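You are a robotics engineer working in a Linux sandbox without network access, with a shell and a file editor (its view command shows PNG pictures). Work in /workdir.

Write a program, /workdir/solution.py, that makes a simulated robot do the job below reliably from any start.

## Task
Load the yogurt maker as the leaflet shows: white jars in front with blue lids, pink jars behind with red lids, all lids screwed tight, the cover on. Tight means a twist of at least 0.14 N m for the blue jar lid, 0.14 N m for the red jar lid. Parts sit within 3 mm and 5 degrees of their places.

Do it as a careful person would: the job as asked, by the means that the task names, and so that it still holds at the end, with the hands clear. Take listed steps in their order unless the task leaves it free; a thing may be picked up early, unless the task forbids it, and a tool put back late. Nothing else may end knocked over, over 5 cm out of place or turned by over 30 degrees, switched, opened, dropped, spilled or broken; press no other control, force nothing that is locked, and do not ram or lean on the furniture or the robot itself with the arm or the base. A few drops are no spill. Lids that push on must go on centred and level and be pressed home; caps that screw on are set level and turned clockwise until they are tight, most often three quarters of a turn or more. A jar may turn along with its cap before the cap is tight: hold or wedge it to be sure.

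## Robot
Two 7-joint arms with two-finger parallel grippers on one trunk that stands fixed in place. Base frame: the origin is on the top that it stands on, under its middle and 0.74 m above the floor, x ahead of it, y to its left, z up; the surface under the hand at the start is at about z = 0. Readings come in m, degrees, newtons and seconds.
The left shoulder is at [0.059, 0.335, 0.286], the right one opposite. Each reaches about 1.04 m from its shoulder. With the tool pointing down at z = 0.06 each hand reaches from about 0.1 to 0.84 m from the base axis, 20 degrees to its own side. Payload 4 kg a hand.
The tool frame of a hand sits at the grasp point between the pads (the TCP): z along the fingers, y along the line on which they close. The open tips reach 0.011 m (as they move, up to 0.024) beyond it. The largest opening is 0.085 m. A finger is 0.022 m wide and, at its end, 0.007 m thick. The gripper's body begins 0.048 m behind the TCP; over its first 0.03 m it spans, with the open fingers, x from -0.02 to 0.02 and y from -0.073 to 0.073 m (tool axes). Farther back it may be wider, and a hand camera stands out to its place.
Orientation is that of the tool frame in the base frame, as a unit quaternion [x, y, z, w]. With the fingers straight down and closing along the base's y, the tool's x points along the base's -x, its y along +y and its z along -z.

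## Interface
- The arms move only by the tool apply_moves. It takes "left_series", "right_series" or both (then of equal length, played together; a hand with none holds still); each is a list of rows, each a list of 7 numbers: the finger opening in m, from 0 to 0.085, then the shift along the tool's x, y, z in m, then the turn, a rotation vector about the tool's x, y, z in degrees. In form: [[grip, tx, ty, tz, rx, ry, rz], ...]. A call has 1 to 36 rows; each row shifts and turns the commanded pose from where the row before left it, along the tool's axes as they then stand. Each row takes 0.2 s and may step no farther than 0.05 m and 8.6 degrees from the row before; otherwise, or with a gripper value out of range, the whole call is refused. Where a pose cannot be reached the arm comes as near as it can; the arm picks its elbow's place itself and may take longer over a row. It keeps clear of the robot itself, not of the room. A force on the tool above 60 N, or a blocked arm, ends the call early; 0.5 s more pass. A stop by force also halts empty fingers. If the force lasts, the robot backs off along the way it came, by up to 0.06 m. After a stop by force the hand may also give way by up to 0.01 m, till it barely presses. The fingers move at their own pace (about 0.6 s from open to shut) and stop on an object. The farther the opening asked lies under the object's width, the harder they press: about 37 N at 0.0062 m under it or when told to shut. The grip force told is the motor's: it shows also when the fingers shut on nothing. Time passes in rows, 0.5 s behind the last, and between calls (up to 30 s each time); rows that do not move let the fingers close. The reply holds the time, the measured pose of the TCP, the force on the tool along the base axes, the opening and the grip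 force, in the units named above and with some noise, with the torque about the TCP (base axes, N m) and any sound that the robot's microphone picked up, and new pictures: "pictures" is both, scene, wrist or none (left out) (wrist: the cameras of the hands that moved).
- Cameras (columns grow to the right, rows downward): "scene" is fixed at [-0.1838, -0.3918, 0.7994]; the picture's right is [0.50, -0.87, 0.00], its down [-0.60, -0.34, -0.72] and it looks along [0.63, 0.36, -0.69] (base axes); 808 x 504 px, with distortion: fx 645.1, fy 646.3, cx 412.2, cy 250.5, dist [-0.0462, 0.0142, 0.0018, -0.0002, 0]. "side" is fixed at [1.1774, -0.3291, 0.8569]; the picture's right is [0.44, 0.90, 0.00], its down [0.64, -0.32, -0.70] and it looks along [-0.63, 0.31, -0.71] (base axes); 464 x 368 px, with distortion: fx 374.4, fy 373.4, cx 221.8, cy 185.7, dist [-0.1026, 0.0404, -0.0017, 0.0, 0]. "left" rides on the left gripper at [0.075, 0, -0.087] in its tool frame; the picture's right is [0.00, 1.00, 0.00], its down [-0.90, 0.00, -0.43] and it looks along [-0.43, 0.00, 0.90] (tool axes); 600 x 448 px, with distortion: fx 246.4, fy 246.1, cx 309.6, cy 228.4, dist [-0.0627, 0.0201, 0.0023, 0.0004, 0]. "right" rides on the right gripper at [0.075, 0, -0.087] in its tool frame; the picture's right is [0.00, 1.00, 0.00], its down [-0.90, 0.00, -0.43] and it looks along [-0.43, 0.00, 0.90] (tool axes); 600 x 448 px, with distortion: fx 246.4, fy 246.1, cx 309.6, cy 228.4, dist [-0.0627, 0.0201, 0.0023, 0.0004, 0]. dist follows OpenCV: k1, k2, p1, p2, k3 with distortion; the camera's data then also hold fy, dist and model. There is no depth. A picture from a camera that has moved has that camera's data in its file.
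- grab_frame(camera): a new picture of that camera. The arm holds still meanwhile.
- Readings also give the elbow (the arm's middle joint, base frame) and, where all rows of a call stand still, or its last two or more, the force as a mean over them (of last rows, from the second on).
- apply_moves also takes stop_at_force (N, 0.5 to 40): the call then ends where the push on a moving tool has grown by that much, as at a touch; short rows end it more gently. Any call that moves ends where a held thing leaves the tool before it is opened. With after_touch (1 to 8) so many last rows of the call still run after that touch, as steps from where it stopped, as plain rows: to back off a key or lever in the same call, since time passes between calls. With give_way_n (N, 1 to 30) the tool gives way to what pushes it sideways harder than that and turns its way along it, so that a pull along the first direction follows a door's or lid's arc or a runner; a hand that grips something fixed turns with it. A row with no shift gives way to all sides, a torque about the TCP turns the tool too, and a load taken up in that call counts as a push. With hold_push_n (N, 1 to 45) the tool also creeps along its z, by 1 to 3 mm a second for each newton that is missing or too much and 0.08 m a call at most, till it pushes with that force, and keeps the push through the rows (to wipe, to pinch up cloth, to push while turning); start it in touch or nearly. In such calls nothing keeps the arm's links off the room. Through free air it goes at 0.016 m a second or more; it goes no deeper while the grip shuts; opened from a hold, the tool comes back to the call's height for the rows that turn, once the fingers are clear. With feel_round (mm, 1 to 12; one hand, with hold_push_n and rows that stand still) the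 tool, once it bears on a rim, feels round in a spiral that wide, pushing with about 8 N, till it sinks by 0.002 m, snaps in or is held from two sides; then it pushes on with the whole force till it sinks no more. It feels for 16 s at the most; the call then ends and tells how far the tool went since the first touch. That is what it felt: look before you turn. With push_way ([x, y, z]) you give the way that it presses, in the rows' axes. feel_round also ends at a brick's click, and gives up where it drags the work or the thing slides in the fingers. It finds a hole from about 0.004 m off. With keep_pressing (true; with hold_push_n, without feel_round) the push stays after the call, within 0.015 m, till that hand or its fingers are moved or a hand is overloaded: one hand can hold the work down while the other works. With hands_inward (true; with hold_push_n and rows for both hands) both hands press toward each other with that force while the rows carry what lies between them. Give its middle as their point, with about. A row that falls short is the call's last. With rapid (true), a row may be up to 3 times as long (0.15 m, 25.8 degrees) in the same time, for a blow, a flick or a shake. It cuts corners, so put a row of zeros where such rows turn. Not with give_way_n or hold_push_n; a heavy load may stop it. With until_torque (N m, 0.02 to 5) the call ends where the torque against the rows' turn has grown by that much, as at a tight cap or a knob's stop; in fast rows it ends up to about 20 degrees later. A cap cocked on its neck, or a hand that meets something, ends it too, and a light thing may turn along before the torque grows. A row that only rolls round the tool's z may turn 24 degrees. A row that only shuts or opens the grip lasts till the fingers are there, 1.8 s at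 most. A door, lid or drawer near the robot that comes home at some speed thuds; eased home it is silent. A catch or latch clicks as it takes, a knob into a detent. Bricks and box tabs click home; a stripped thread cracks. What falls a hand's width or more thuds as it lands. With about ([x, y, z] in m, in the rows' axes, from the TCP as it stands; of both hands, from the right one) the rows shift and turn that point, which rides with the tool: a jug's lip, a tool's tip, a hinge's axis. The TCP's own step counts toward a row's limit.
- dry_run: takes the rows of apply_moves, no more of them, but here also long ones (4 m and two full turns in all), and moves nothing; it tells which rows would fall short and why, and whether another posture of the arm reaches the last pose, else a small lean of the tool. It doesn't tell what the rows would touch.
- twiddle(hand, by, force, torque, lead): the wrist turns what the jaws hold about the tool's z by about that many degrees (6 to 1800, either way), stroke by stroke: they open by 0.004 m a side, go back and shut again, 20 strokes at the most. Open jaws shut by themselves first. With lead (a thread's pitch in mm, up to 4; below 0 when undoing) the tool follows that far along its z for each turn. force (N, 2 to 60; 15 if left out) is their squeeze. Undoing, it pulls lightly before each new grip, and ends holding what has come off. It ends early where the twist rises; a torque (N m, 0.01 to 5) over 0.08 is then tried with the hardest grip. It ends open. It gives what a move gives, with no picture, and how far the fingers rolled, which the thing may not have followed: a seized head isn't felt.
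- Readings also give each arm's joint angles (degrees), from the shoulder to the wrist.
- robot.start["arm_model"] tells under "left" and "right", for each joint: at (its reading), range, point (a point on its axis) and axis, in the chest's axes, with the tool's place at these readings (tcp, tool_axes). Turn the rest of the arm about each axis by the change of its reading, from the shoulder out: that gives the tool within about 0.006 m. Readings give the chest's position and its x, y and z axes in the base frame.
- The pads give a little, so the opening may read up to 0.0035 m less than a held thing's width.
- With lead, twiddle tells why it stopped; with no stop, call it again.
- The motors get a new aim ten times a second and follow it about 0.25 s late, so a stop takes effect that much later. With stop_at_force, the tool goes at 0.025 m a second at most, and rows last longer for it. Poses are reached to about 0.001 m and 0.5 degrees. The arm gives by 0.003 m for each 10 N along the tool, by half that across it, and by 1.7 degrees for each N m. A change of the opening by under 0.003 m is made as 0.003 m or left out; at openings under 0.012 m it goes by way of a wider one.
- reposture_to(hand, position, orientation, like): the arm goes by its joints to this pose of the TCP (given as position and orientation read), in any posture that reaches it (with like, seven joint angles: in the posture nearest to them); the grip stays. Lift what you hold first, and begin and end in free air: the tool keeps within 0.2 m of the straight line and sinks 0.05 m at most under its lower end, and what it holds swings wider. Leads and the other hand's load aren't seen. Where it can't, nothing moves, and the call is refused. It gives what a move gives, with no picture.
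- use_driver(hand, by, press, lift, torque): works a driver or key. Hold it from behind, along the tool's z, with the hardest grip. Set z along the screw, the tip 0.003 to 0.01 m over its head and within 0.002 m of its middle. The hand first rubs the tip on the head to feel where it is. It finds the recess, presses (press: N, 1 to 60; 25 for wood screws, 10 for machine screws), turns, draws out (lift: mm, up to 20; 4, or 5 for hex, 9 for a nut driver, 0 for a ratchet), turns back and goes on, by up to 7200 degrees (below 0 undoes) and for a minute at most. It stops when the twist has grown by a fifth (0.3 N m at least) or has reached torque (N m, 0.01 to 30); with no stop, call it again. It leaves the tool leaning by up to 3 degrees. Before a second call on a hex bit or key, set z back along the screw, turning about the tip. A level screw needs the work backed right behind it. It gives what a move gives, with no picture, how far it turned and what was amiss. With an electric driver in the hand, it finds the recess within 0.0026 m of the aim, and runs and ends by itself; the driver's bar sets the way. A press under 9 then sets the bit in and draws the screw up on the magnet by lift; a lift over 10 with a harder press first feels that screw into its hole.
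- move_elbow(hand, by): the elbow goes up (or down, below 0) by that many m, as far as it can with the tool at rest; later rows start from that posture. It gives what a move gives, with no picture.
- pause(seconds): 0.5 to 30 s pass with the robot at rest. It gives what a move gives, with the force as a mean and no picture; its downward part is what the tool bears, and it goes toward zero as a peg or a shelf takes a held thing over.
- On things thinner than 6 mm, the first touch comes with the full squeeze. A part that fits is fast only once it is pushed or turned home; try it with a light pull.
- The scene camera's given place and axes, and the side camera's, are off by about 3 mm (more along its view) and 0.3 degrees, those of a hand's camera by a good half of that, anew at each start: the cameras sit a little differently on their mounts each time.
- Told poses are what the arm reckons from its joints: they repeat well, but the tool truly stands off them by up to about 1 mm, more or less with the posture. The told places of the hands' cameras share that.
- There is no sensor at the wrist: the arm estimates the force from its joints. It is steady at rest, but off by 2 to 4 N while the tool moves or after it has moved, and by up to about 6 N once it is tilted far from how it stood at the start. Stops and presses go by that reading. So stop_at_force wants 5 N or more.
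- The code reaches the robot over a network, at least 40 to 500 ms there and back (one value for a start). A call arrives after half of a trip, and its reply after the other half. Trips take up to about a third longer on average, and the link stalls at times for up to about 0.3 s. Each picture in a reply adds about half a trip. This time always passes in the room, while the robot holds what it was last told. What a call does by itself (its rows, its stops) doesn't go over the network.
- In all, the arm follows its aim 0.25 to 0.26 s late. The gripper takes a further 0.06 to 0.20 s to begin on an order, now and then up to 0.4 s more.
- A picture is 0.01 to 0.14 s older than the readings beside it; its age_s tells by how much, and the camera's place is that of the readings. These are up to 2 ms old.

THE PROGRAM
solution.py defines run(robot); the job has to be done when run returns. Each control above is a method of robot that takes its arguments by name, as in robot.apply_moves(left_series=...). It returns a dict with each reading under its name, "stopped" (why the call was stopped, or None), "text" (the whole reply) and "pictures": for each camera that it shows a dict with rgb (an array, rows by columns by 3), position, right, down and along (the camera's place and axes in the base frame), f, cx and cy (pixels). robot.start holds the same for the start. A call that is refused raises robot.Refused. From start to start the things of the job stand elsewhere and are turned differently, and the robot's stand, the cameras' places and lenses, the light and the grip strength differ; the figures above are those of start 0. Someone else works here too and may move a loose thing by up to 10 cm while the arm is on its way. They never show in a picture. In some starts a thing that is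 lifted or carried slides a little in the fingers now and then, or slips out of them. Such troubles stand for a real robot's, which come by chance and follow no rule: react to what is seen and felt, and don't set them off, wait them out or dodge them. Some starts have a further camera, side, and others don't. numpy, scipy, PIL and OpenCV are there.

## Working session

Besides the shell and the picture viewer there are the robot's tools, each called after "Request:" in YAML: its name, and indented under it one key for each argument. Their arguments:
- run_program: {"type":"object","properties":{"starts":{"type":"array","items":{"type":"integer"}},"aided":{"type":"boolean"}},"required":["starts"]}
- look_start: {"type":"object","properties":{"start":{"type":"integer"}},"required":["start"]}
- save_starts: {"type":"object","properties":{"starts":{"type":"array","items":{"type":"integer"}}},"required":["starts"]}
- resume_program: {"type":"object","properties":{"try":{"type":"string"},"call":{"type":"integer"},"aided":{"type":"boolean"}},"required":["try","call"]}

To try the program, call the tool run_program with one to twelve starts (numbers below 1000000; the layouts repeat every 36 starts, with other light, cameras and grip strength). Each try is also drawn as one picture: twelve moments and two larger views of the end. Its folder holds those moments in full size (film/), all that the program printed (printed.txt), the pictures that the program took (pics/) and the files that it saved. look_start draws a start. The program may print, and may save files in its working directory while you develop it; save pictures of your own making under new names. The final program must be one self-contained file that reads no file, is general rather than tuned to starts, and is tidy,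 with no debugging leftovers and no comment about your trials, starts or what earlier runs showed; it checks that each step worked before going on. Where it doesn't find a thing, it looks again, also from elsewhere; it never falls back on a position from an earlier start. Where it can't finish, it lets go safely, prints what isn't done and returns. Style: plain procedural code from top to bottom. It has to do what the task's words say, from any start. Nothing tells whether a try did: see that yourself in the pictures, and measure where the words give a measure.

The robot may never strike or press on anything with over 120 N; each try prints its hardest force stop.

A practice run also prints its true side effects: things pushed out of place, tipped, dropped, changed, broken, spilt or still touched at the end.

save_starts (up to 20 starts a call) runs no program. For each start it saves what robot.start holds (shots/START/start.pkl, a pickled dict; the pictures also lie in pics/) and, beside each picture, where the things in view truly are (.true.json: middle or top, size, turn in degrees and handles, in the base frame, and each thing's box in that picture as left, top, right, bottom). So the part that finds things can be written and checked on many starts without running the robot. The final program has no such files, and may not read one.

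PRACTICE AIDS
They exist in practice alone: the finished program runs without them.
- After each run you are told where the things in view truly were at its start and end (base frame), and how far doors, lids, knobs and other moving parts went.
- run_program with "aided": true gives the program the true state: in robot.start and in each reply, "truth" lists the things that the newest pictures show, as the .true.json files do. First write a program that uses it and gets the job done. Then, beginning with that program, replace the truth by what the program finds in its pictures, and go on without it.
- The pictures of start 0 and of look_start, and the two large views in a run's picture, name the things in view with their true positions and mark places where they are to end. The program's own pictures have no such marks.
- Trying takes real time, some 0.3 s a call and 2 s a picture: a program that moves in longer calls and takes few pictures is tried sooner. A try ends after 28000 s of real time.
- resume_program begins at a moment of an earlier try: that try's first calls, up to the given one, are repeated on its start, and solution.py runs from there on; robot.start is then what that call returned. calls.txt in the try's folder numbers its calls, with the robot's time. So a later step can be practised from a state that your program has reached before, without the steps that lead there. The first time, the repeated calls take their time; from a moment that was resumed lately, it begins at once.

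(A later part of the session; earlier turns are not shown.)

Request:
run_program:
  starts: [8,29,35,2]
  aided: true

```text
start 8: the program ran to its end; ended at 136 s after 72 calls; force stops 0; side effects: yogurt jar is still touched; picture: runs/015_start8/film.png
truly, at the start (base frame, m): yogurt maker base middle [0.59, 0.072, 0.027], turned -13.0 degrees; white yogurt jar middle [0.402, -0.101, 0.033], turned -23.0 degrees; white yogurt jar middle [0.366, 0.182, 0.033], turned 8.0 degrees; white yogurt jar middle [0.228, -0.097, 0.033], turned 18.0 degrees; pink yogurt jar middle [0.391, 0.078, 0.033], turned -24.0 degrees; pink yogurt jar middle [0.318, -0.095, 0.033], turned 1.0 degrees; pink yogurt jar middle [0.263, 0.176, 0.033], turned -2.0 degrees; clear cover middle [0.896, 0.065, 0.039], turned 0.0 degrees; blue jar lid middle [0.487, -0.131, 0.007], turned -12.0 degrees; blue jar lid middle [0.66, -0.095, 0.007], turned 0.0 degrees; blue jar lid middle [0.826, -0.119, 0.007], turned -33.0 degrees; red jar lid middle [0.571, -0.14, 0.007], turned 12.0 degrees; red jar lid middle [0.734, -0.123, 0.007], turned -7.0 degrees; red jar lid middle [0.941, -0.141, 0.007], turned 17.0 degrees; yogurt maker leaflet middle [0.523, 0.328, 0.133], turned -1.0 degrees
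truly, at the end (base frame, m): yogurt maker base middle [0.59, 0.072, 0.027], turned -13.0 degrees; white yogurt jar middle [0.402, -0.101, 0.033], turned -23.0 degrees; white yogurt jar middle [0.366, 0.182, 0.033], turned 8.0 degrees; white yogurt jar middle [0.228, -0.097, 0.033], turned 18.0 degrees; pink yogurt jar middle [0.599, 0.109, 0.051], turned -12.0 degrees; pink yogurt jar middle [0.673, 0.091, 0.051], turned 17.0 degrees; pink yogurt jar middle [0.523, 0.126, 0.124], turned -39.0 degrees; clear cover middle [0.896, 0.065, 0.039], turned 0.0 degrees; blue jar lid middle [0.487, -0.131, 0.007], turned -12.0 degrees; blue jar lid middle [0.66, -0.095, 0.007], turned 0.0 degrees; blue jar lid middle [0.826, -0.119, 0.007], turned -33.0 degrees; red jar lid middle [0.571, -0.14, 0.007], turned 12.0 degrees; red jar lid middle [0.734, -0.123, 0.007], turned -7.0 degrees; red jar lid middle [0.941, -0.141, 0.007], turned 17.0 degrees; yogurt maker leaflet middle [0.523, 0.328, 0.133], turned -1.0 degrees
pink jar 5 [ 0.318 -0.095  0.   ] cost 1.3 left 323.5 0 t 67.8
   put: foot 0.0181 True [-1.7, 0.2, 0.4]
pink jar 4 [0.391 0.078 0.   ] cost 1.3 left 328.5 0 t 93.1
   put: foot 0.0178 True [-0.6, -0.7, -0.2]
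pink jar 3 [0.263 0.176 0.   ] cost 3.7 right 50.5 0 t 114.7
   no way to put None 1.337392773218973
Not done: put failed

start 29: the program ran to its end; ended at 702 s after 360 calls; force stops 0; side effects: none; picture: runs/015_start29/film.png
truly, at the start (base frame, m): yogurt maker base middle [0.345, -0.221, 0.027], turned -91.0 degrees; white yogurt jar middle [0.201, -0.01, 0.033], turned -59.0 degrees; white yogurt jar middle [0.466, 0.074, 0.033], turned -99.0 degrees; white yogurt jar middle [0.139, 0.148, 0.033], turned -98.0 degrees; pink yogurt jar middle [0.346, -0.028, 0.033], turned -96.0 degrees; pink yogurt jar middle [0.284, 0.081, 0.033], turned -58.0 degrees; pink yogurt jar middle [0.455, 0.199, 0.033], turned -120.0 degrees; clear cover middle [0.382, -0.522, 0.039], turned -99.0 degrees; blue jar lid middle [0.186, -0.099, 0.007], turned -96.0 degrees; blue jar lid middle [0.204, -0.258, 0.007], turned -97.0 degrees; blue jar lid middle [0.138, -0.43, 0.007], turned -76.0 degrees; red jar lid middle [0.203, -0.184, 0.007], turned -91.0 degrees; red jar lid middle [0.198, -0.349, 0.007], turned -99.0 degrees; red jar lid middle [0.135, -0.528, 0.007], turned -101.0 degrees; yogurt maker leaflet middle [0.614, -0.106, 0.133], turned -90.0 degrees
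truly, at the end (base frame, m): yogurt maker base middle [0.369, -0.211, 0.027], turned -92.0 degrees; white yogurt jar middle [0.332, -0.21, 0.051], turned -156.0 degrees; white yogurt jar middle [0.329, -0.286, 0.051], turned -117.0 degrees; white yogurt jar middle [0.333, -0.135, 0.051], turned -168.0 degrees; pink yogurt jar middle [0.406, -0.213, 0.051], turned -163.0 degrees; pink yogurt jar middle [0.404, -0.289, 0.051], turned 65.0 degrees; pink yogurt jar middle [0.411, -0.138, 0.051], turned -166.0 degrees; clear cover middle [0.368, -0.211, 0.085], turned 88.0 degrees; blue jar lid middle [0.329, -0.286, 0.079], turned 159.0 degrees; blue jar lid middle [0.332, -0.21, 0.079], turned 25.0 degrees; blue jar lid middle [0.333, -0.135, 0.079], turned -127.0 degrees; red jar lid middle [0.404, -0.289, 0.079], turned -48.0 degrees; red jar lid middle [0.411, -0.138, 0.079], turned 73.0 degrees; red jar lid middle [0.406, -0.213, 0.079], turned -117.0 degrees; yogurt maker leaflet middle [0.614, -0.106, 0.133], turned -90.0 degrees
rray([ 0.325, -0.216,  0.018]), -80.0)]
      [308] STOP stopped in row 2 (left hand): the held thing left the tool; the commanded pose is now the measured one
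   stroke touch 0.0721 pressed 0.0655 turned 90 twist 0.190 [-5.2, 4.4, 22.3] [-0.09, -0.07, 0.18] 0.0456 None [86.1, 57.3, 49.8, 67.5, -42.8, 72.5, -33.6] [0.092, -0.025, 0.509]
      lid [ 0.325 -0.217  0.072] 28.0 jar [(array([ 0.325, -0.217,  0.018]), -153.0)]
blue lid 0 [ 0.138 -0.43   0.   ] cost 8.2 right -53.5 -30 t 605.5
   put: foot 0.0771 True [0.2, 1.2, 2.2]
   screw right cost 1.3 [ 0.323 -0.141  0.123 36.6    0.   ]
      [334] STOP stopped in row 2 (right hand): the held thing left the tool; the commanded pose is now the measured one
   stroke touch 0.0770 pressed 0.0714 turned 300 twist 0.030 [-4.2, -4.6, 28.8] [-0.1, 0.0, -0.02] 0.0416 None [38.6, 20.7, 4.0, 125.6, -2.5, 33.8, -146.2] [0.1799, -0.2411, 0.6791]
      truth: blue lid [ 0.324 -0.141  0.077] -> [ 0.324 -0.14   0.074] tilt 0 t None
      lid [ 0.324 -0.14   0.074] 84.0 jar [(array([ 0.324, -0.14 ,  0.018]), -109.0)]
      [341] STOP stopped in row 2 (right hand): the held thing left the tool; the commanded pose is now the measured one
   stroke touch 0.0736 pressed 0.0690 turned 210 twist 0.360 [-2.2, -4.0, 30.9] [-0.21, -0.21, 0.26] 0.044 None [9.8, 25.5, -33.7, 124.4, 24.0, 36.5, -83.6] [0.2371, -0.3059, 0.6669]
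      lid [ 0.323 -0.14   0.072] -123.0 jar [(array([ 0.323, -0.14 ,  0.018]), -165.0)]
cover None [ 0.382 -0.522  0.   ] cost 1.7 right -99.0 0 t 671.0
      truth: pink jar [ 0.4   -0.215  0.018] -> [ 0.406 -0.213  0.018] tilt 0 t None
      truth: red lid [ 0.4   -0.215  0.072] -> [ 0.406 -0.213  0.072] tilt 0 t None
      truth: white jar [ 0.327 -0.293  0.018] -> [ 0.329 -0.286  0.018] tilt 0 t None
      truth: blue lid [ 0.327 -0.293  0.072] -> [ 0.329 -0.286  0.072] tilt 0 t None
      truth: base [ 0.362 -0.216  0.   ] -> [ 0.369 -0.211  0.   ] tilt 0 t None
      truth: white jar [ 0.325 -0.217  0.018] -> [ 0.332 -0.21   0.018] tilt 0 t None
      truth: blue lid [ 0.325 -0.217  0.072] -> [ 0.332 -0.21   0.072] tilt 0 t None
      truth: pink jar [ 0.4   -0.139  0.018] -> [ 0.411 -0.138  0.018] tilt 0 t None
      truth: red lid [ 0.4   -0.139  0.072] -> [ 0.411 -0.138  0.072] tilt 0 t None
      truth: white jar [ 0.323 -0.14   0.018] -> [ 0.333 -0.135  0.018] tilt 0 t None
      truth: blue lid [ 0.323 -0.14   0.072] -> [ 0.333 -0.135  0.072] tilt 0 t None
   put: foot 0.0458 True [-1.2, 1.4, -2.9]

start 35: the program ran to its end; ended at 658 s after 358 calls; force stops 0; side effects: none; picture: runs/015_start35/film.png
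truly, at the start (base frame, m): yogurt maker base middle [0.616, 0.098, 0.027], turned -177.0 degrees; white yogurt jar middle [0.4, -0.006, 0.033], turned -8.0 degrees; white yogurt jar middle [0.328, 0.178, 0.033], turned 3.0 degrees; white yogurt jar middle [0.368, -0.134, 0.033], turned -16.0 degrees; pink yogurt jar middle [0.4, 0.094, 0.033], turned 7.0 degrees; pink yogurt jar middle [0.307, 0.018, 0.033], turned -7.0 degrees; pink yogurt jar middle [0.221, 0.19, 0.033], turned 24.0 degrees; clear cover middle [0.928, 0.075, 0.039], turned 3.0 degrees; blue jar lid middle [0.48, -0.113, 0.007], turned -52.0 degrees; blue jar lid middle [0.661, -0.081, 0.007], turned 6.0 degrees; blue jar lid middle [0.694, -0.205, 0.007], turned -101.0 degrees; red jar lid middle [0.579, -0.093, 0.007], turned -18.0 degrees; red jar lid middle [0.748, -0.119, 0.007], turned 17.0 degrees; red jar lid middle [0.941, -0.086, 0.007], turned 18.0 degrees; yogurt maker leaflet middle [0.619, 0.325, 0.133], turned 3.0 degrees
truly, at the end (base frame, m): yogurt maker base middle [0.616, 0.098, 0.027], turned -177.0 degrees; white yogurt jar middle [0.615, 0.136, 0.051], turned -41.0 degrees; white yogurt jar middle [0.539, 0.133, 0.051], turned -91.0 degrees; white yogurt jar middle [0.69, 0.14, 0.051], turned -118.0 degrees; pink yogurt jar middle [0.693, 0.064, 0.051], turned -41.0 degrees; pink yogurt jar middle [0.619, 0.061, 0.051], turned 57.0 degrees; pink yogurt jar middle [0.543, 0.057, 0.051], turned -69.0 degrees; clear cover middle [0.616, 0.098, 0.085], turned 3.0 degrees; blue jar lid middle [0.69, 0.14, 0.079], turned 139.0 degrees; blue jar lid middle [0.615, 0.136, 0.079], turned -104.0 degrees; blue jar lid middle [0.539, 0.133, 0.079], turned 120.0 degrees;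 red jar lid middle [0.693, 0.064, 0.079], turned -176.0 degrees; red jar lid middle [0.619, 0.061, 0.079], turned -34.0 degrees; red jar lid middle [0.543, 0.057, 0.079], turned -97.0 degrees; yogurt maker leaflet middle [0.619, 0.325, 0.133], turned 3.0 degrees
pped in row 2 (left hand): the held thing left the tool; the commanded pose is now the measured one
   stroke touch 0.0769 pressed 0.0731 turned 300 twist 0.070 [-8.0, 1.9, 29.4] [0.44, 0.15, -0.12] 0.034 None [11.5, 49.0, -16.0, 70.2, 13.9, 62.4, 140.9] [0.371, 0.2719, 0.563]
      truth: blue lid [0.613 0.136 0.077] -> [0.615 0.136 0.074] tilt 0 t None
      lid [0.615 0.136 0.074] 79.0 jar [(array([0.615, 0.136, 0.018]), -9.0)]
      [301] STOP stopped in row 2 (left hand): the held thing left the tool; the commanded pose is now the measured one
   stroke touch 0.0735 pressed 0.0714 turned 210 twist 0.200 [-7.0, -3.4, 29.8] [-0.2, 0.2, 0.08] 0.034 None [25.8, 48.1, 12.8, 71.0, -11.6, 61.5, 68.0] [0.345, 0.1981, 0.566]
      lid [0.614 0.137 0.072] -103.0 jar [(array([0.614, 0.137, 0.018]), -40.0)]
blue lid 2 [ 0.694 -0.205  0.   ] cost 2.2 right 11.5 0 t 548.8
   put: foot 0.0771 True [0.1, 0.5, 0.2]
   screw right cost 1.0 [ 0.538  0.132  0.123 44.283  0.   ]
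      [326] STOP stopped in row 2 (right hand): the held thing left the tool; the commanded pose is now the measured one
   stroke touch 0.0773 pressed 0.0735 turned 300 twist 0.040 [-6.5, -6.2, 28.3] [-0.01, 0.39, 0.22] 0.0344 None [46.7, 58.9, 8.0, 46.5, -7.1, 74.4, -146.3] [0.3111, -0.0709, 0.5019]
      truth: blue lid [0.538 0.132 0.077] -> [0.539 0.133 0.074] tilt 0 t None
      lid [0.539 0.133 0.074] -4.0 jar [(array([0.539, 0.133, 0.018]), -6.0)]
      [333] STOP stopped in row 2 (right hand): the held thing left the tool; the commanded pose is now the measured one
   stroke touch 0.0741 pressed 0.0719 turned 210 twist 0.080 [2.4, -6.3, 29.1] [-0.34, -0.03, 0.19] 0.0335 None [37.8, 60.9, -17.9, 44.8, 17.0, 75.4, -66.4] [0.3529, -0.11, 0.4921]
      truth: blue lid [0.539 0.133 0.074] -> [0.537 0.132 0.072] tilt 0 t None
      lid [0.537 0.132 0.072] -166.0 jar [(array([0.537, 0.132, 0.018]), -17.0)]
      [338] STOP stopped in row 12 (right hand): the torque grew by the amount asked; the commanded pose is now the measured one
   stroke touch 0.0721 pressed 0.0726 turned 90 twist 0.190 [-2.0, -0.8, 2.8] [-0.13, -0.26, 0.08] 0.0324 stopped in row 12 (right hand): the torque grew by the amount asked; the commanded pose is now the measured one [31.4, 65.1, -41.6, 43.7, 37.5, 80.9, 45.5] [0.388, -0.1382, 0.4669]
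      lid [0.539 0.133 0.072] 120.0 jar [(array([0.539, 0.133, 0.018]), -91.0)]
cover None [0.928 0.075 0.   ] cost 9.5 left 3.0 45 t 629.5
   put: foot 0.0454 True [-1.6, -0.3, -0.5]

start 2: the program ran to its end; ended at 770 s after 384 calls; force stops 1, the hardest at 64 N; side effects: none; picture: runs/015_start2/film.png
truly, at the start (base frame, m): yogurt maker base middle [0.495, -0.167, 0.027], turned -40.0 degrees; white yogurt jar middle [0.267, -0.099, 0.033], turned -72.0 degrees; white yogurt jar middle [0.251, 0.03, 0.033], turned -41.0 degrees; white yogurt jar middle [0.112, 0.023, 0.033], turned -45.0 degrees; pink yogurt jar middle [0.387, 0.031, 0.033], turned -25.0 degrees; pink yogurt jar middle [0.145, -0.127, 0.033], turned -40.0 degrees; pink yogurt jar middle [0.339, 0.173, 0.033], turned -38.0 degrees; clear cover middle [0.69, -0.383, 0.039], turned -42.0 degrees; blue jar lid middle [0.233, -0.204, 0.007], turned -49.0 degrees; blue jar lid middle [0.417, -0.312, 0.007], turned -68.0 degrees; blue jar lid middle [0.447, -0.493, 0.007], turned -59.0 degrees; red jar lid middle [0.363, -0.247, 0.007], turned -44.0 degrees; red jar lid middle [0.347, -0.364, 0.007], turned -50.0 degrees; red jar lid middle [0.595, -0.519, 0.007], turned -31.0 degrees; yogurt maker leaflet middle [0.636, 0.045, 0.133], turned -43.0 degrees
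truly, at the end (base frame, m): yogurt maker base middle [0.496, -0.167, 0.027], turned -40.0 degrees; white yogurt jar middle [0.472, -0.195, 0.051], turned 103.0 degrees; white yogurt jar middle [0.529, -0.245, 0.051], turned -70.0 degrees; white yogurt jar middle [0.412, -0.147, 0.051], turned 58.0 degrees; pink yogurt jar middle [0.578, -0.187, 0.051], turned 148.0 degrees; pink yogurt jar middle [0.521, -0.137, 0.051], turned -63.0 degrees; pink yogurt jar middle [0.463, -0.089, 0.051], turned -138.0 degrees; clear cover middle [0.495, -0.167, 0.085], turned -40.0 degrees; blue jar lid middle [0.412, -0.147, 0.079], turned 65.0 degrees; blue jar lid middle [0.472, -0.195, 0.079], turned 40.0 degrees; blue jar lid middle [0.529, -0.245, 0.079], turned -124.0 degrees; red jar lid middle [0.463, -0.089, 0.079], turned -103.0 degrees; red jar lid middle [0.521, -0.137, 0.079], turned 155.0 degrees; red jar lid middle [0.578, -0.187, 0.079], turned 66.0 degrees; yogurt maker leaflet middle [0.636, 0.045, 0.133], turned -43.0 degrees
2.3, -4.8, 27.7] [-0.27, 0.09, -0.18] 0.0432 None [1.2, 34.4, -24.6, 104.3, 19.5, 45.7, -77.8] [0.2951, -0.3311, 0.635]
      lid [ 0.471 -0.194  0.072] 125.0 jar [(array([ 0.471, -0.194,  0.018]), -173.0)]
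      [322] STOP stopped in row 2 (right hand): the held thing left the tool; the commanded pose is now the measured one
   stroke touch 0.0718 pressed 0.0699 turned 90 twist 0.440 [-1.9, -2.6, 28.2] [0.07, 0.15, 0.31] 0.0396 None [-17.3, 45.7, -57.0, 103.7, 45.2, 57.0, 19.6] [0.341, -0.426, 0.5842]
      lid [ 0.472 -0.194  0.072] 40.0 jar [(array([ 0.472, -0.194,  0.018]), 103.0)]
blue lid 0 [ 0.233 -0.204  0.   ] cost 2.3 left 288.5 0 t 643.6
   put: foot 0.0765 True [0.1, -2.4, 3.1]
   screw left cost 1.0 [  0.413  -0.146   0.123 -53.9     0.   ]
      [347] STOP stopped in row 2 (left hand): the held thing left the tool; the commanded pose is now the measured one
   stroke touch 0.0772 pressed 0.0709 turned 300 twist -0.100 [-3.2, 5.0, 29.0] [0.34, 0.12, -0.21] 0.0446 None [44.6, 49.9, -18.0, 69.4, 15.7, 62.4, 140.4] [0.2919, 0.109, 0.5579]
      truth: blue lid [ 0.413 -0.145  0.077] -> [ 0.414 -0.147  0.074] tilt 0 t None
      lid [ 0.414 -0.147  0.074] 88.0 jar [(array([ 0.414, -0.147,  0.018]), -71.0)]
      [353] STOP stopped in row 2 (left hand): the held thing left the tool; the commanded pose is now the measured one
   stroke touch 0.0736 pressed 0.0696 turned 209 twist 0.090 [-5.2, -3.7, 24.9] [0.05, 0.13, -0.13] 0.0382 None [63.3, 49.1, 19.4, 70.5, -16.9, 62.1, 70.8] [0.2091, 0.0472, 0.5599]
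      lid [ 0.414 -0.146  0.072] -86.0 jar [(array([ 0.414, -0.146,  0.018]), -93.0)]
      [359] STOP stopped in row 2 (left hand): the held thing left the tool; the commanded pose is now the measured one
   stroke touch 0.0721 pressed 0.0703 turned 90 twist 0.090 [-5.0, 2.1, 26.1] [0.61, 0.35, 0.03] 0.0403 None [74.6, 54.2, 45.6, 70.8, -38.5, 69.8, -34.7] [0.1581, 0.0001, 0.5279]
      lid [ 0.414 -0.146  0.072] -165.0 jar [(array([ 0.414, -0.146,  0.018]), -172.0)]
      [365] STOP stopped in row 2 (left hand): the held thing left the tool; the commanded pose is now the measured one
   stroke touch 0.0722 pressed 0.0705 turned 90 twist 0.190 [-10.1, 4.0, 30.7] [0.74, 0.16, 0.26] 0.04 None [78.4, 57.3, 55.4, 71.1, -46.6, 73.8, -30.1] [0.14, -0.0179, 0.5079]
      lid [ 0.414 -0.147  0.072] 118.0 jar [(array([ 0.414, -0.147,  0.018]), 111.0)]
cover None [ 0.69  -0.383  0.   ] cost 1.7 right -42.0 0 t 740.7
   put: foot 0.0443 False [1.9, -1.2, 2.1]
```

```bash
cd /workdir && for s in 29 2 35; do echo == $s; grep -v "held thing left\|^      lid\|put: foot" runs/015_start$s/printed.txt | cut -c1-190 | grep -v "truth: [rbpw][eli][dun]"; done
```

```text
== 29
pink jar 5 [0.284 0.081 0.   ] cost 2.8 right 62.0 0 t 71.7
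pink jar 4 [ 0.346 -0.028  0.   ] cost 1.9 right 61.5 0 t 104.6
pink jar 3 [0.455 0.199 0.   ] cost 2.3 left -22.5 0 t 127.7
red lid 5 [ 0.203 -0.184  0.   ] cost 5.7 left -23.5 15 t 154.9
   screw right cost 2.2 [ 0.382 -0.298  0.123  6.675  0.   ]
   stroke touch 0.0770 pressed 0.0725 turned 300 twist 0.160 [-6.1, -0.8, 26.0] [0.25, 0.1, 0.04] 0.0365 None [7.2, 20.5, 2.4, 125.5, -1.9, 33.8, -146.7] [0.2068, -0.317, 0.6801]
   stroke touch 0.0734 pressed 0.0705 turned 210 twist 0.080 [-3.8, -2.4, 30.0] [0.14, -0.05, -0.03] 0.0384 None [-26.0, 27.1, -41.9, 124.8, 30.5, 37.7, -90.8] [0.2259, -0.4192, 0.6619]
   stroke touch 0.0718 pressed 0.0695 turned 90 twist 0.290 [-4.4, -2.7, 30.3] [0.15, 0.15, 0.18] 0.0419 None [-44.2, 56.8, -86.3, 124.3, 63.6, 69.4, -7.2] [0.302, -0.581, 0.5221]
red lid 4 [ 0.135 -0.528  0.   ] cost 4.9 right -71.0 -15 t 239.3
   screw right cost 1.2 [ 0.383 -0.222  0.123 19.41   0.   ]
   stroke touch 0.0769 pressed 0.0723 turned 300 twist 0.000 [-5.2, -0.7, 29.0] [-0.08, 0.3, -0.05] 0.0384 None [21.2, 22.3, 3.9, 122.3, -2.9, 35.6, -145.9] [0.2109, -0.2771, 0.6751]
   stroke touch 0.0736 pressed 0.0694 turned 210 twist 0.270 [-4.8, 0.4, 29.5] [-0.2, 0.05, 0.16] 0.0429 None [-11.2, 28.5, -39.9, 121.9, 29.7, 39.0, -89.4] [0.2518, -0.3751, 0.657]
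red lid 3 [ 0.198 -0.349  0.   ] cost 7.0 left 28.5 -15 t 302.3
      truth: base [ 0.345 -0.221  0.   ] -> [ 0.362 -0.216  0.   ] tilt 0 t None
   screw left cost 0.9 [  0.399  -0.139   0.123 -54.702   0.   ]
   stroke touch 0.0770 pressed 0.0722 turned 300 twist 0.090 [-4.7, 6.0, 28.8] [0.52, -0.06, 0.13] 0.0392 None [42.8, 49.0, -22.6, 72.4, 19.2, 62.1, 137.5] [0.2961, 0.12, 0.564]
   stroke touch 0.0739 pressed 0.0676 turned 210 twist 0.240 [-5.3, -0.4, 27.2] [0.14, 0.35, 0.32] 0.0448 None [58.1, 46.9, 7.2, 73.7, -6.8, 59.1, 64.4] [0.2269, 0.0721, 0.573]
white jar 2 [0.466 0.074 0.   ] cost 3.5 left -31.5 15 t 374.9
white jar 1 [ 0.201 -0.01   0.   ] cost 2.4 left 293.5 0 t 401.6
      truth: white jar [ 0.2013 -0.0107  0.0784] -> [ 0.198 -0.007  0.   ] tilt 0 t None
white jar 1 [ 0.198 -0.007  0.   ] cost 2.5 left 295.5 0 t 415.3
white jar 0 [0.139 0.148 0.   ] cost 3.7 right 59.5 0 t 435.7
blue lid 2 [ 0.186 -0.099  0.   ] cost 2.3 left -43.5 0 t 465.8
   screw left cost 1.2 [  0.325  -0.293   0.123 -67.318   0.   ]
   stroke touch 0.0771 pressed 0.0735 turned 300 twist -0.010 [-3.3, 9.2, 30.3] [0.27, 0.21, -0.06] 0.0328 None [63.8, 62.0, -10.5, 40.5, 9.6, 77.7, 146.3] [0.229, -0.001, 0.484]
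   stroke touch 0.0736 pressed 0.0674 turned 210 twist 0.200 [-7.8, -2.3, 27.3] [0.42, 0.03, 0.12] 0.0461 None [70.3, 61.5, 9.8, 42.1, -9.3, 75.8, 64.1] [0.19, -0.0169, 0.4859]
blue lid 1 [ 0.204 -0.258  0.   ] cost 2.1 left -14.5 0 t 531.9
   screw left cost 1.0 [  0.324  -0.217   0.123 -64.678   0.   ]
   stroke touch 0.0772 pressed 0.0730 turned 300 twist -0.020 [-4.0, 7.5, 30.8] [0.52, 0.22, 0.08] 0.0355 None [54.4, 52.2, -21.4, 64.9, 18.4, 65.6, 139.0] [0.2569, 0.0639, 0.545]
   stroke touch 0.0738 pressed 0.0641 turned 210 twist 0.170 [-3.0, 0.0, 21.9] [0.23, 0.22, 0.17] 0.0488 None [70.4, 51.0, 13.4, 66.3, -12.4, 63.4, 68.2] [0.1751, 0.0232, 0.5499]
   stroke touch 0.0721 pressed 0.0655 turned 90 twist 0.190 [-5.2, 4.4, 22.3] [-0.09, -0.07, 0.18] 0.0456 None [86.1, 57.3, 49.8, 67.5, -42.8, 72.5, -33.6] [0.092, -0.025, 0.509]
blue lid 0 [ 0.138 -0.43   0.   ] cost 8.2 right -53.5 -30 t 605.5
   screw right cost 1.3 [ 0.323 -0.141  0.123 36.6    0.   ]
   stroke touch 0.0770 pressed 0.0714 turned 300 twist 0.030 [-4.2, -4.6, 28.8] [-0.1, 0.0, -0.02] 0.0416 None [38.6, 20.7, 4.0, 125.6, -2.5, 33.8, -146.2] [0.1799, -0.2411, 0.6791]
   stroke touch 0.0736 pressed 0.0690 turned 210 twist 0.360 [-2.2, -4.0, 30.9] [-0.21, -0.21, 0.26] 0.044 None [9.8, 25.5, -33.7, 124.4, 24.0, 36.5, -83.6] [0.2371, -0.3059, 0.6669]
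cover None [ 0.382 -0.522  0.   ] cost 1.7 right -99.0 0 t 671.0
      truth: white jar [ 0.327 -0.293  0.018] -> [ 0.329 -0.286  0.018] tilt 0 t None
      truth: base [ 0.362 -0.216  0.   ] -> [ 0.369 -0.211  0.   ] tilt 0 t None
      truth: white jar [ 0.325 -0.217  0.018] -> [ 0.332 -0.21   0.018] tilt 0 t None
      truth: white jar [ 0.323 -0.14   0.018] -> [ 0.333 -0.135  0.018] tilt 0 t None
== 2
pink jar 5 [0.387 0.031 0.   ] cost 2.2 right 50.0 0 t 70.3
pink jar 4 [ 0.145 -0.127  0.   ] cost 2.3 left 282.5 0 t 101.6
pink jar 3 [0.339 0.173 0.   ] cost 1.9 left -30.5 0 t 131.6
   pick failed None 0.0439
pink jar 3 [0.252 0.189 0.   ] cost 4.0 right 67.0 0 t 145.1
red lid 5 [ 0.595 -0.519  0.   ] cost 0.3 right 14.0 0 t 175.0
   screw right cost 0.9 [ 0.578 -0.187  0.123 15.275  0.   ]
   stroke touch 0.0769 pressed 0.0716 turned 300 twist 0.080 [-7.0, -3.7, 29.5] [0.02, 0.65, -0.02] 0.04 None [21.2, 41.8, 10.2, 83.8, -8.2, 54.8, -143.6] [0.324, -0.2339, 0.5991]
   stroke touch 0.0735 pressed 0.0698 turned 209 twist 0.170 [-2.9, -4.2, 28.3] [-0.23, 0.32, 0.05] 0.0403 None [6.7, 43.4, -14.8, 82.5, 12.4, 55.5, -68.8] [0.347, -0.3018, 0.5919]
   stroke touch 0.0718 pressed 0.0690 turned 90 twist 0.220 [-6.7, -4.5, 29.0] [0.16, 0.54, 0.24] 0.0432 None [-10.9, 53.2, -51.3, 82.1, 43.4, 65.6, 28.1] [0.3871, -0.4011, 0.542]
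red lid 4 [ 0.347 -0.364  0.   ] cost 1.9 right 2.5 0 t 255.4
   screw right cost 1.0 [ 0.519 -0.138  0.123 22.412  0.   ]
   stroke touch 0.0767 pressed 0.0712 turned 300 twist -0.090 [-6.1, -2.4, 32.2] [-0.03, 0.33, -0.1] 0.0418 None [26.1, 37.5, 5.8, 92.5, -5.1, 49.8, -145.4] [0.293, -0.2219, 0.619]
   stroke touch 0.0735 pressed 0.0692 turned 210 twist 0.200 [0.0, -5.3, 24.6] [0.04, 0.22, 0.04] 0.0418 None [1.7, 43.5, -35.1, 91.0, 29.5, 54.8, -84.5] [0.347, -0.3278, 0.5939]
red lid 3 [ 0.363 -0.247  0.   ] cost 2.5 left 248.5 0 t 319.4
   screw left cost 0.9 [  0.461  -0.088   0.123 -46.683   0.   ]
   stroke touch 0.0771 pressed 0.0717 turned 300 twist 0.020 [-2.9, 5.9, 28.6] [0.37, 0.47, -0.04] 0.0418 None [38.5, 48.0, -15.3, 72.5, 13.4, 60.8, 141.3] [0.3079, 0.141, 0.569]
   stroke touch 0.0737 pressed 0.0688 turned 210 twist 0.360 [-4.0, -2.6, 31.4] [0.23, 0.56, 0.11] 0.0432 None [51.1, 47.2, 9.4, 72.9, -8.6, 60.1, 66.4] [0.259, 0.093, 0.5712]
white jar 2 [0.251 0.03  0.   ] cost 2.4 right 64.0 0 t 393.2
white jar 1 [ 0.267 -0.099  0.   ] cost 3.0 right 48.0 0 t 430.4
white jar 0 [0.112 0.023 0.   ] cost 3.9 right 7.5 0 t 457.2
      truth: white jar [0.1116 0.0232 0.0893] -> [0.11  0.038 0.   ] tilt 0 t None
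white jar 0 [0.11  0.038 0.   ] cost 3.6 right 24.0 0 t 473.8
blue lid 2 [ 0.447 -0.493  0.   ] cost 0.8 right -21.5 0 t 497.9
   screw right cost 1.0 [ 0.53  -0.245  0.123 10.097  0.   ]
   stroke touch 0.0766 pressed 0.0719 turned 300 twist 0.050 [-7.4, -3.3, 29.5] [0.34, 0.61, -0.01] 0.0392 None [18.5, 35.7, 13.3, 96.8, -10.6, 48.7, -140.6] [0.296, -0.257, 0.6268]
   stroke touch 0.0734 pressed 0.0700 turned 210 twist 0.400 [-3.5, -7.2, 30.7] [0.02, 0.23, 0.35] 0.0389 None [-14.0, 42.4, -39.2, 95.4, 32.5, 53.7, -87.4] [0.3309, -0.4051, 0.599]
blue lid 1 [ 0.417 -0.312  0.   ] cost 1.8 right 29.5 0 t 561.3
      [285] STOP stopped (right hand): the force on the tool passed its limit at 64 N (the readings are from after the stop); the commanded pose is now the measured one
   screw right cost 1.0 [ 0.472 -0.195  0.123 17.875  0.   ]
   stroke touch 0.0768 pressed 0.0732 turned 300 twist 0.190 [-6.6, -2.4, 31.0] [0.02, 0.18, 0.0] 0.0324 None [20.9, 30.9, 4.6, 105.4, -3.8, 43.9, -146.1] [0.2639, -0.2582, 0.647]
   stroke touch 0.0735 pressed 0.0691 turned 210 twist -0.010 [-2.3, -4.8, 27.7] [-0.27, 0.09, -0.18] 0.0432 None [1.2, 34.4, -24.6, 104.3, 19.5, 45.7, -77.8] [0.2951, -0.3311, 0.635]
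   stroke touch 0.0718 pressed 0.0699 turned 90 twist 0.440 [-1.9, -2.6, 28.2] [0.07, 0.15, 0.31] 0.0396 None [-17.3, 45.7, -57.0, 103.7, 45.2, 57.0, 19.6] [0.341, -0.426, 0.5842]
blue lid 0 [ 0.233 -0.204  0.   ] cost 2.3 left 288.5 0 t 643.6
   screw left cost 1.0 [  0.413  -0.146   0.123 -53.9     0.   ]
   stroke touch 0.0772 pressed 0.0709 turned 300 twist -0.100 [-3.2, 5.0, 29.0] [0.34, 0.12, -0.21] 0.0446 None [44.6, 49.9, -18.0, 69.4, 15.7, 62.4, 140.4] [0.2919, 0.109, 0.5579]
   stroke touch 0.0736 pressed 0.0696 turned 209 twist 0.090 [-5.2, -3.7, 24.9] [0.05, 0.13, -0.13] 0.0382 None [63.3, 49.1, 19.4, 70.5, -16.9, 62.1, 70.8] [0.2091, 0.0472, 0.5599]
   stroke touch 0.0721 pressed 0.0703 turned 90 twist 0.090 [-5.0, 2.1, 26.1] [0.61, 0.35, 0.03] 0.0403 None [74.6, 54.2, 45.6, 70.8, -38.5, 69.8, -34.7] [0.1581, 0.0001, 0.5279]
   stroke touch 0.0722 pressed 0.0705 turned 90 twist 0.190 [-10.1, 4.0, 30.7] [0.74, 0.16, 0.26] 0.04 None [78.4, 57.3, 55.4, 71.1, -46.6, 73.8, -30.1] [0.14, -0.0179, 0.5079]
cover None [ 0.69  -0.383  0.   ] cost 1.7 right -42.0 0 t 740.7
== 35
pink jar 3 [0.4   0.094 0.   ] cost 1.8 left 314.5 0 t 62.0
pink jar 4 [0.307 0.018 0.   ] cost 1.3 left 308.0 0 t 84.0
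pink jar 5 [0.221 0.19  0.   ] cost 2.3 right 76.5 0 t 105.7
red lid 3 [ 0.579 -0.093  0.   ] cost 1.5 left 334.5 0 t 135.7
   screw left cost 1.1 [  0.694   0.064   0.123 -23.17    0.   ]
   stroke touch 0.0772 pressed 0.0724 turned 300 twist 0.140 [-10.5, 5.2, 30.0] [0.15, 0.2, -0.05] 0.036 None [22.3, 64.0, -1.5, 35.5, 1.5, 80.5, 149.7] [0.4121, 0.191, 0.4697]
   stroke touch 0.0736 pressed 0.0712 turned 210 twist 0.140 [-5.9, -3.8, 32.0] [-0.11, 0.57, 0.04] 0.0344 None [25.9, 63.5, 10.7, 36.9, -10.7, 79.0, 64.1] [0.402, 0.17, 0.4721]
   stroke touch 0.0718 pressed 0.0706 turned 90 twist 0.220 [-5.3, -0.3, 26.5] [-0.22, 0.42, 0.02] 0.0356 None [32.4, 65.1, 35.1, 38.0, -32.2, 81.9, -48.3] [0.387, 0.1301, 0.4601]
red lid 4 [ 0.748 -0.119  0.   ] cost 2.6 right 17.0 15 t 215.2
   screw right cost 1.1 [ 0.618  0.06   0.123 35.27   0.   ]
   stroke touch 0.0772 pressed 0.0736 turned 300 twist -0.060 [-11.5, -9.3, 29.9] [-0.27, 0.44, 0.11] 0.0344 None [36.4, 62.2, 5.4, 39.2, -4.9, 78.7, -147.8] [0.363, -0.1131, 0.4819]
   stroke touch 0.0740 pressed 0.0685 turned 210 twist 0.320 [-0.5, -5.8, 28.1] [-0.13, 0.1, 0.24] 0.0376 None [30.6, 62.9, -13.6, 40.0, 12.8, 76.9, -63.9] [0.385, -0.1437, 0.4789]
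red lid 5 [ 0.941 -0.086  0.   ] cost 5.6 right 25.5 45 t 277.7
   screw right cost 0.9 [ 0.542  0.056  0.123 39.012  0.   ]
   stroke touch 0.0772 pressed 0.0736 turned 300 twist 0.100 [-11.6, -7.7, 28.5] [-0.14, 0.2, 0.13] 0.034 None [42.3, 51.7, 8.2, 62.3, -6.8, 66.6, -145.6] [0.308, -0.1108, 0.546]
   stroke touch 0.0741 pressed 0.0712 turned 210 twist 0.270 [-2.0, -5.8, 29.5] [-0.42, 0.18, 0.33] 0.0344 None [32.5, 52.8, -12.9, 61.8, 11.7, 65.9, -65.9] [0.3449, -0.1552, 0.5409]
white jar 0 [ 0.368 -0.134  0.   ] cost 2.7 left 306.5 0 t 338.0
white jar 1 [ 0.4   -0.006  0.   ] cost 2.2 left 314.5 0 t 370.5
      truth: white jar [0.6147 0.1355 0.103 ] -> [0.615 0.136 0.099] tilt 0 t None
white jar 2 [0.328 0.178 0.   ] cost 2.8 left 325.5 0 t 395.5
blue lid 0 [ 0.48  -0.113  0.   ] cost 1.0 left -44.5 0 t 417.6
   screw left cost 1.0 [  0.69    0.14    0.123 -17.235   0.   ]
   stroke touch 0.0770 pressed 0.0731 turned 300 twist -0.070 [-11.2, 5.5, 27.6] [-0.04, 0.12, -0.12] 0.034 None [13.3, 58.3, -9.2, 48.8, 8.1, 73.2, 146.4] [0.4093, 0.2531, 0.508]
      [259] STOP stopped in row 19 (left hand): the torque grew by the amount asked; the commanded pose is now the measured one
   stroke touch 0.0736 pressed 0.0722 turned 159 twist -0.110 [-2.8, 0.4, 3.8] [0.03, -0.06, -0.13] 0.0324 stopped in row 19 (left hand): the torque grew by the amount asked; the commanded p
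   stroke touch 0.0718 pressed 0.0714 turned 89 twist 0.310 [-6.9, 3.0, 30.2] [-0.22, 0.75, 0.19] 0.034 None [31.4, 61.8, 42.4, 49.7, -37.1, 78.8, -43.2] [0.3819, 0.1419, 0.4811]
blue lid 1 [ 0.661 -0.081  0.   ] cost 2.7 left 313.5 15 t 490.0
   screw left cost 1.0 [  0.614   0.136   0.123 -19.793   0.   ]
   stroke touch 0.0769 pressed 0.0731 turned 300 twist 0.070 [-8.0, 1.9, 29.4] [0.44, 0.15, -0.12] 0.034 None [11.5, 49.0, -16.0, 70.2, 13.9, 62.4, 140.9] [0.371, 0.2719, 0.563]
   stroke touch 0.0735 pressed 0.0714 turned 210 twist 0.200 [-7.0, -3.4, 29.8] [-0.2, 0.2, 0.08] 0.034 None [25.8, 48.1, 12.8, 71.0, -11.6, 61.5, 68.0] [0.345, 0.1981, 0.566]
blue lid 2 [ 0.694 -0.205  0.   ] cost 2.2 right 11.5 0 t 548.8
   screw right cost 1.0 [ 0.538  0.132  0.123 44.283  0.   ]
   stroke touch 0.0773 pressed 0.0735 turned 300 twist 0.040 [-6.5, -6.2, 28.3] [-0.01, 0.39, 0.22] 0.0344 None [46.7, 58.9, 8.0, 46.5, -7.1, 74.4, -146.3] [0.3111, -0.0709, 0.5019]
   stroke touch 0.0741 pressed 0.0719 turned 210 twist 0.080 [2.4, -6.3, 29.1] [-0.34, -0.03, 0.19] 0.0335 None [37.8, 60.9, -17.9, 44.8, 17.0, 75.4, -66.4] [0.3529, -0.11, 0.4921]
      [338] STOP stopped in row 12 (right hand): the torque grew by the amount asked; the commanded pose is now the measured one
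   stroke touch 0.0721 pressed 0.0726 turned 90 twist 0.190 [-2.0, -0.8, 2.8] [-0.13, -0.26, 0.08] 0.0324 stopped in row 12 (right hand): the torque grew by the amount asked; the commanded p
cover None [0.928 0.075 0.   ] cost 9.5 left 3.0 45 t 629.5
```

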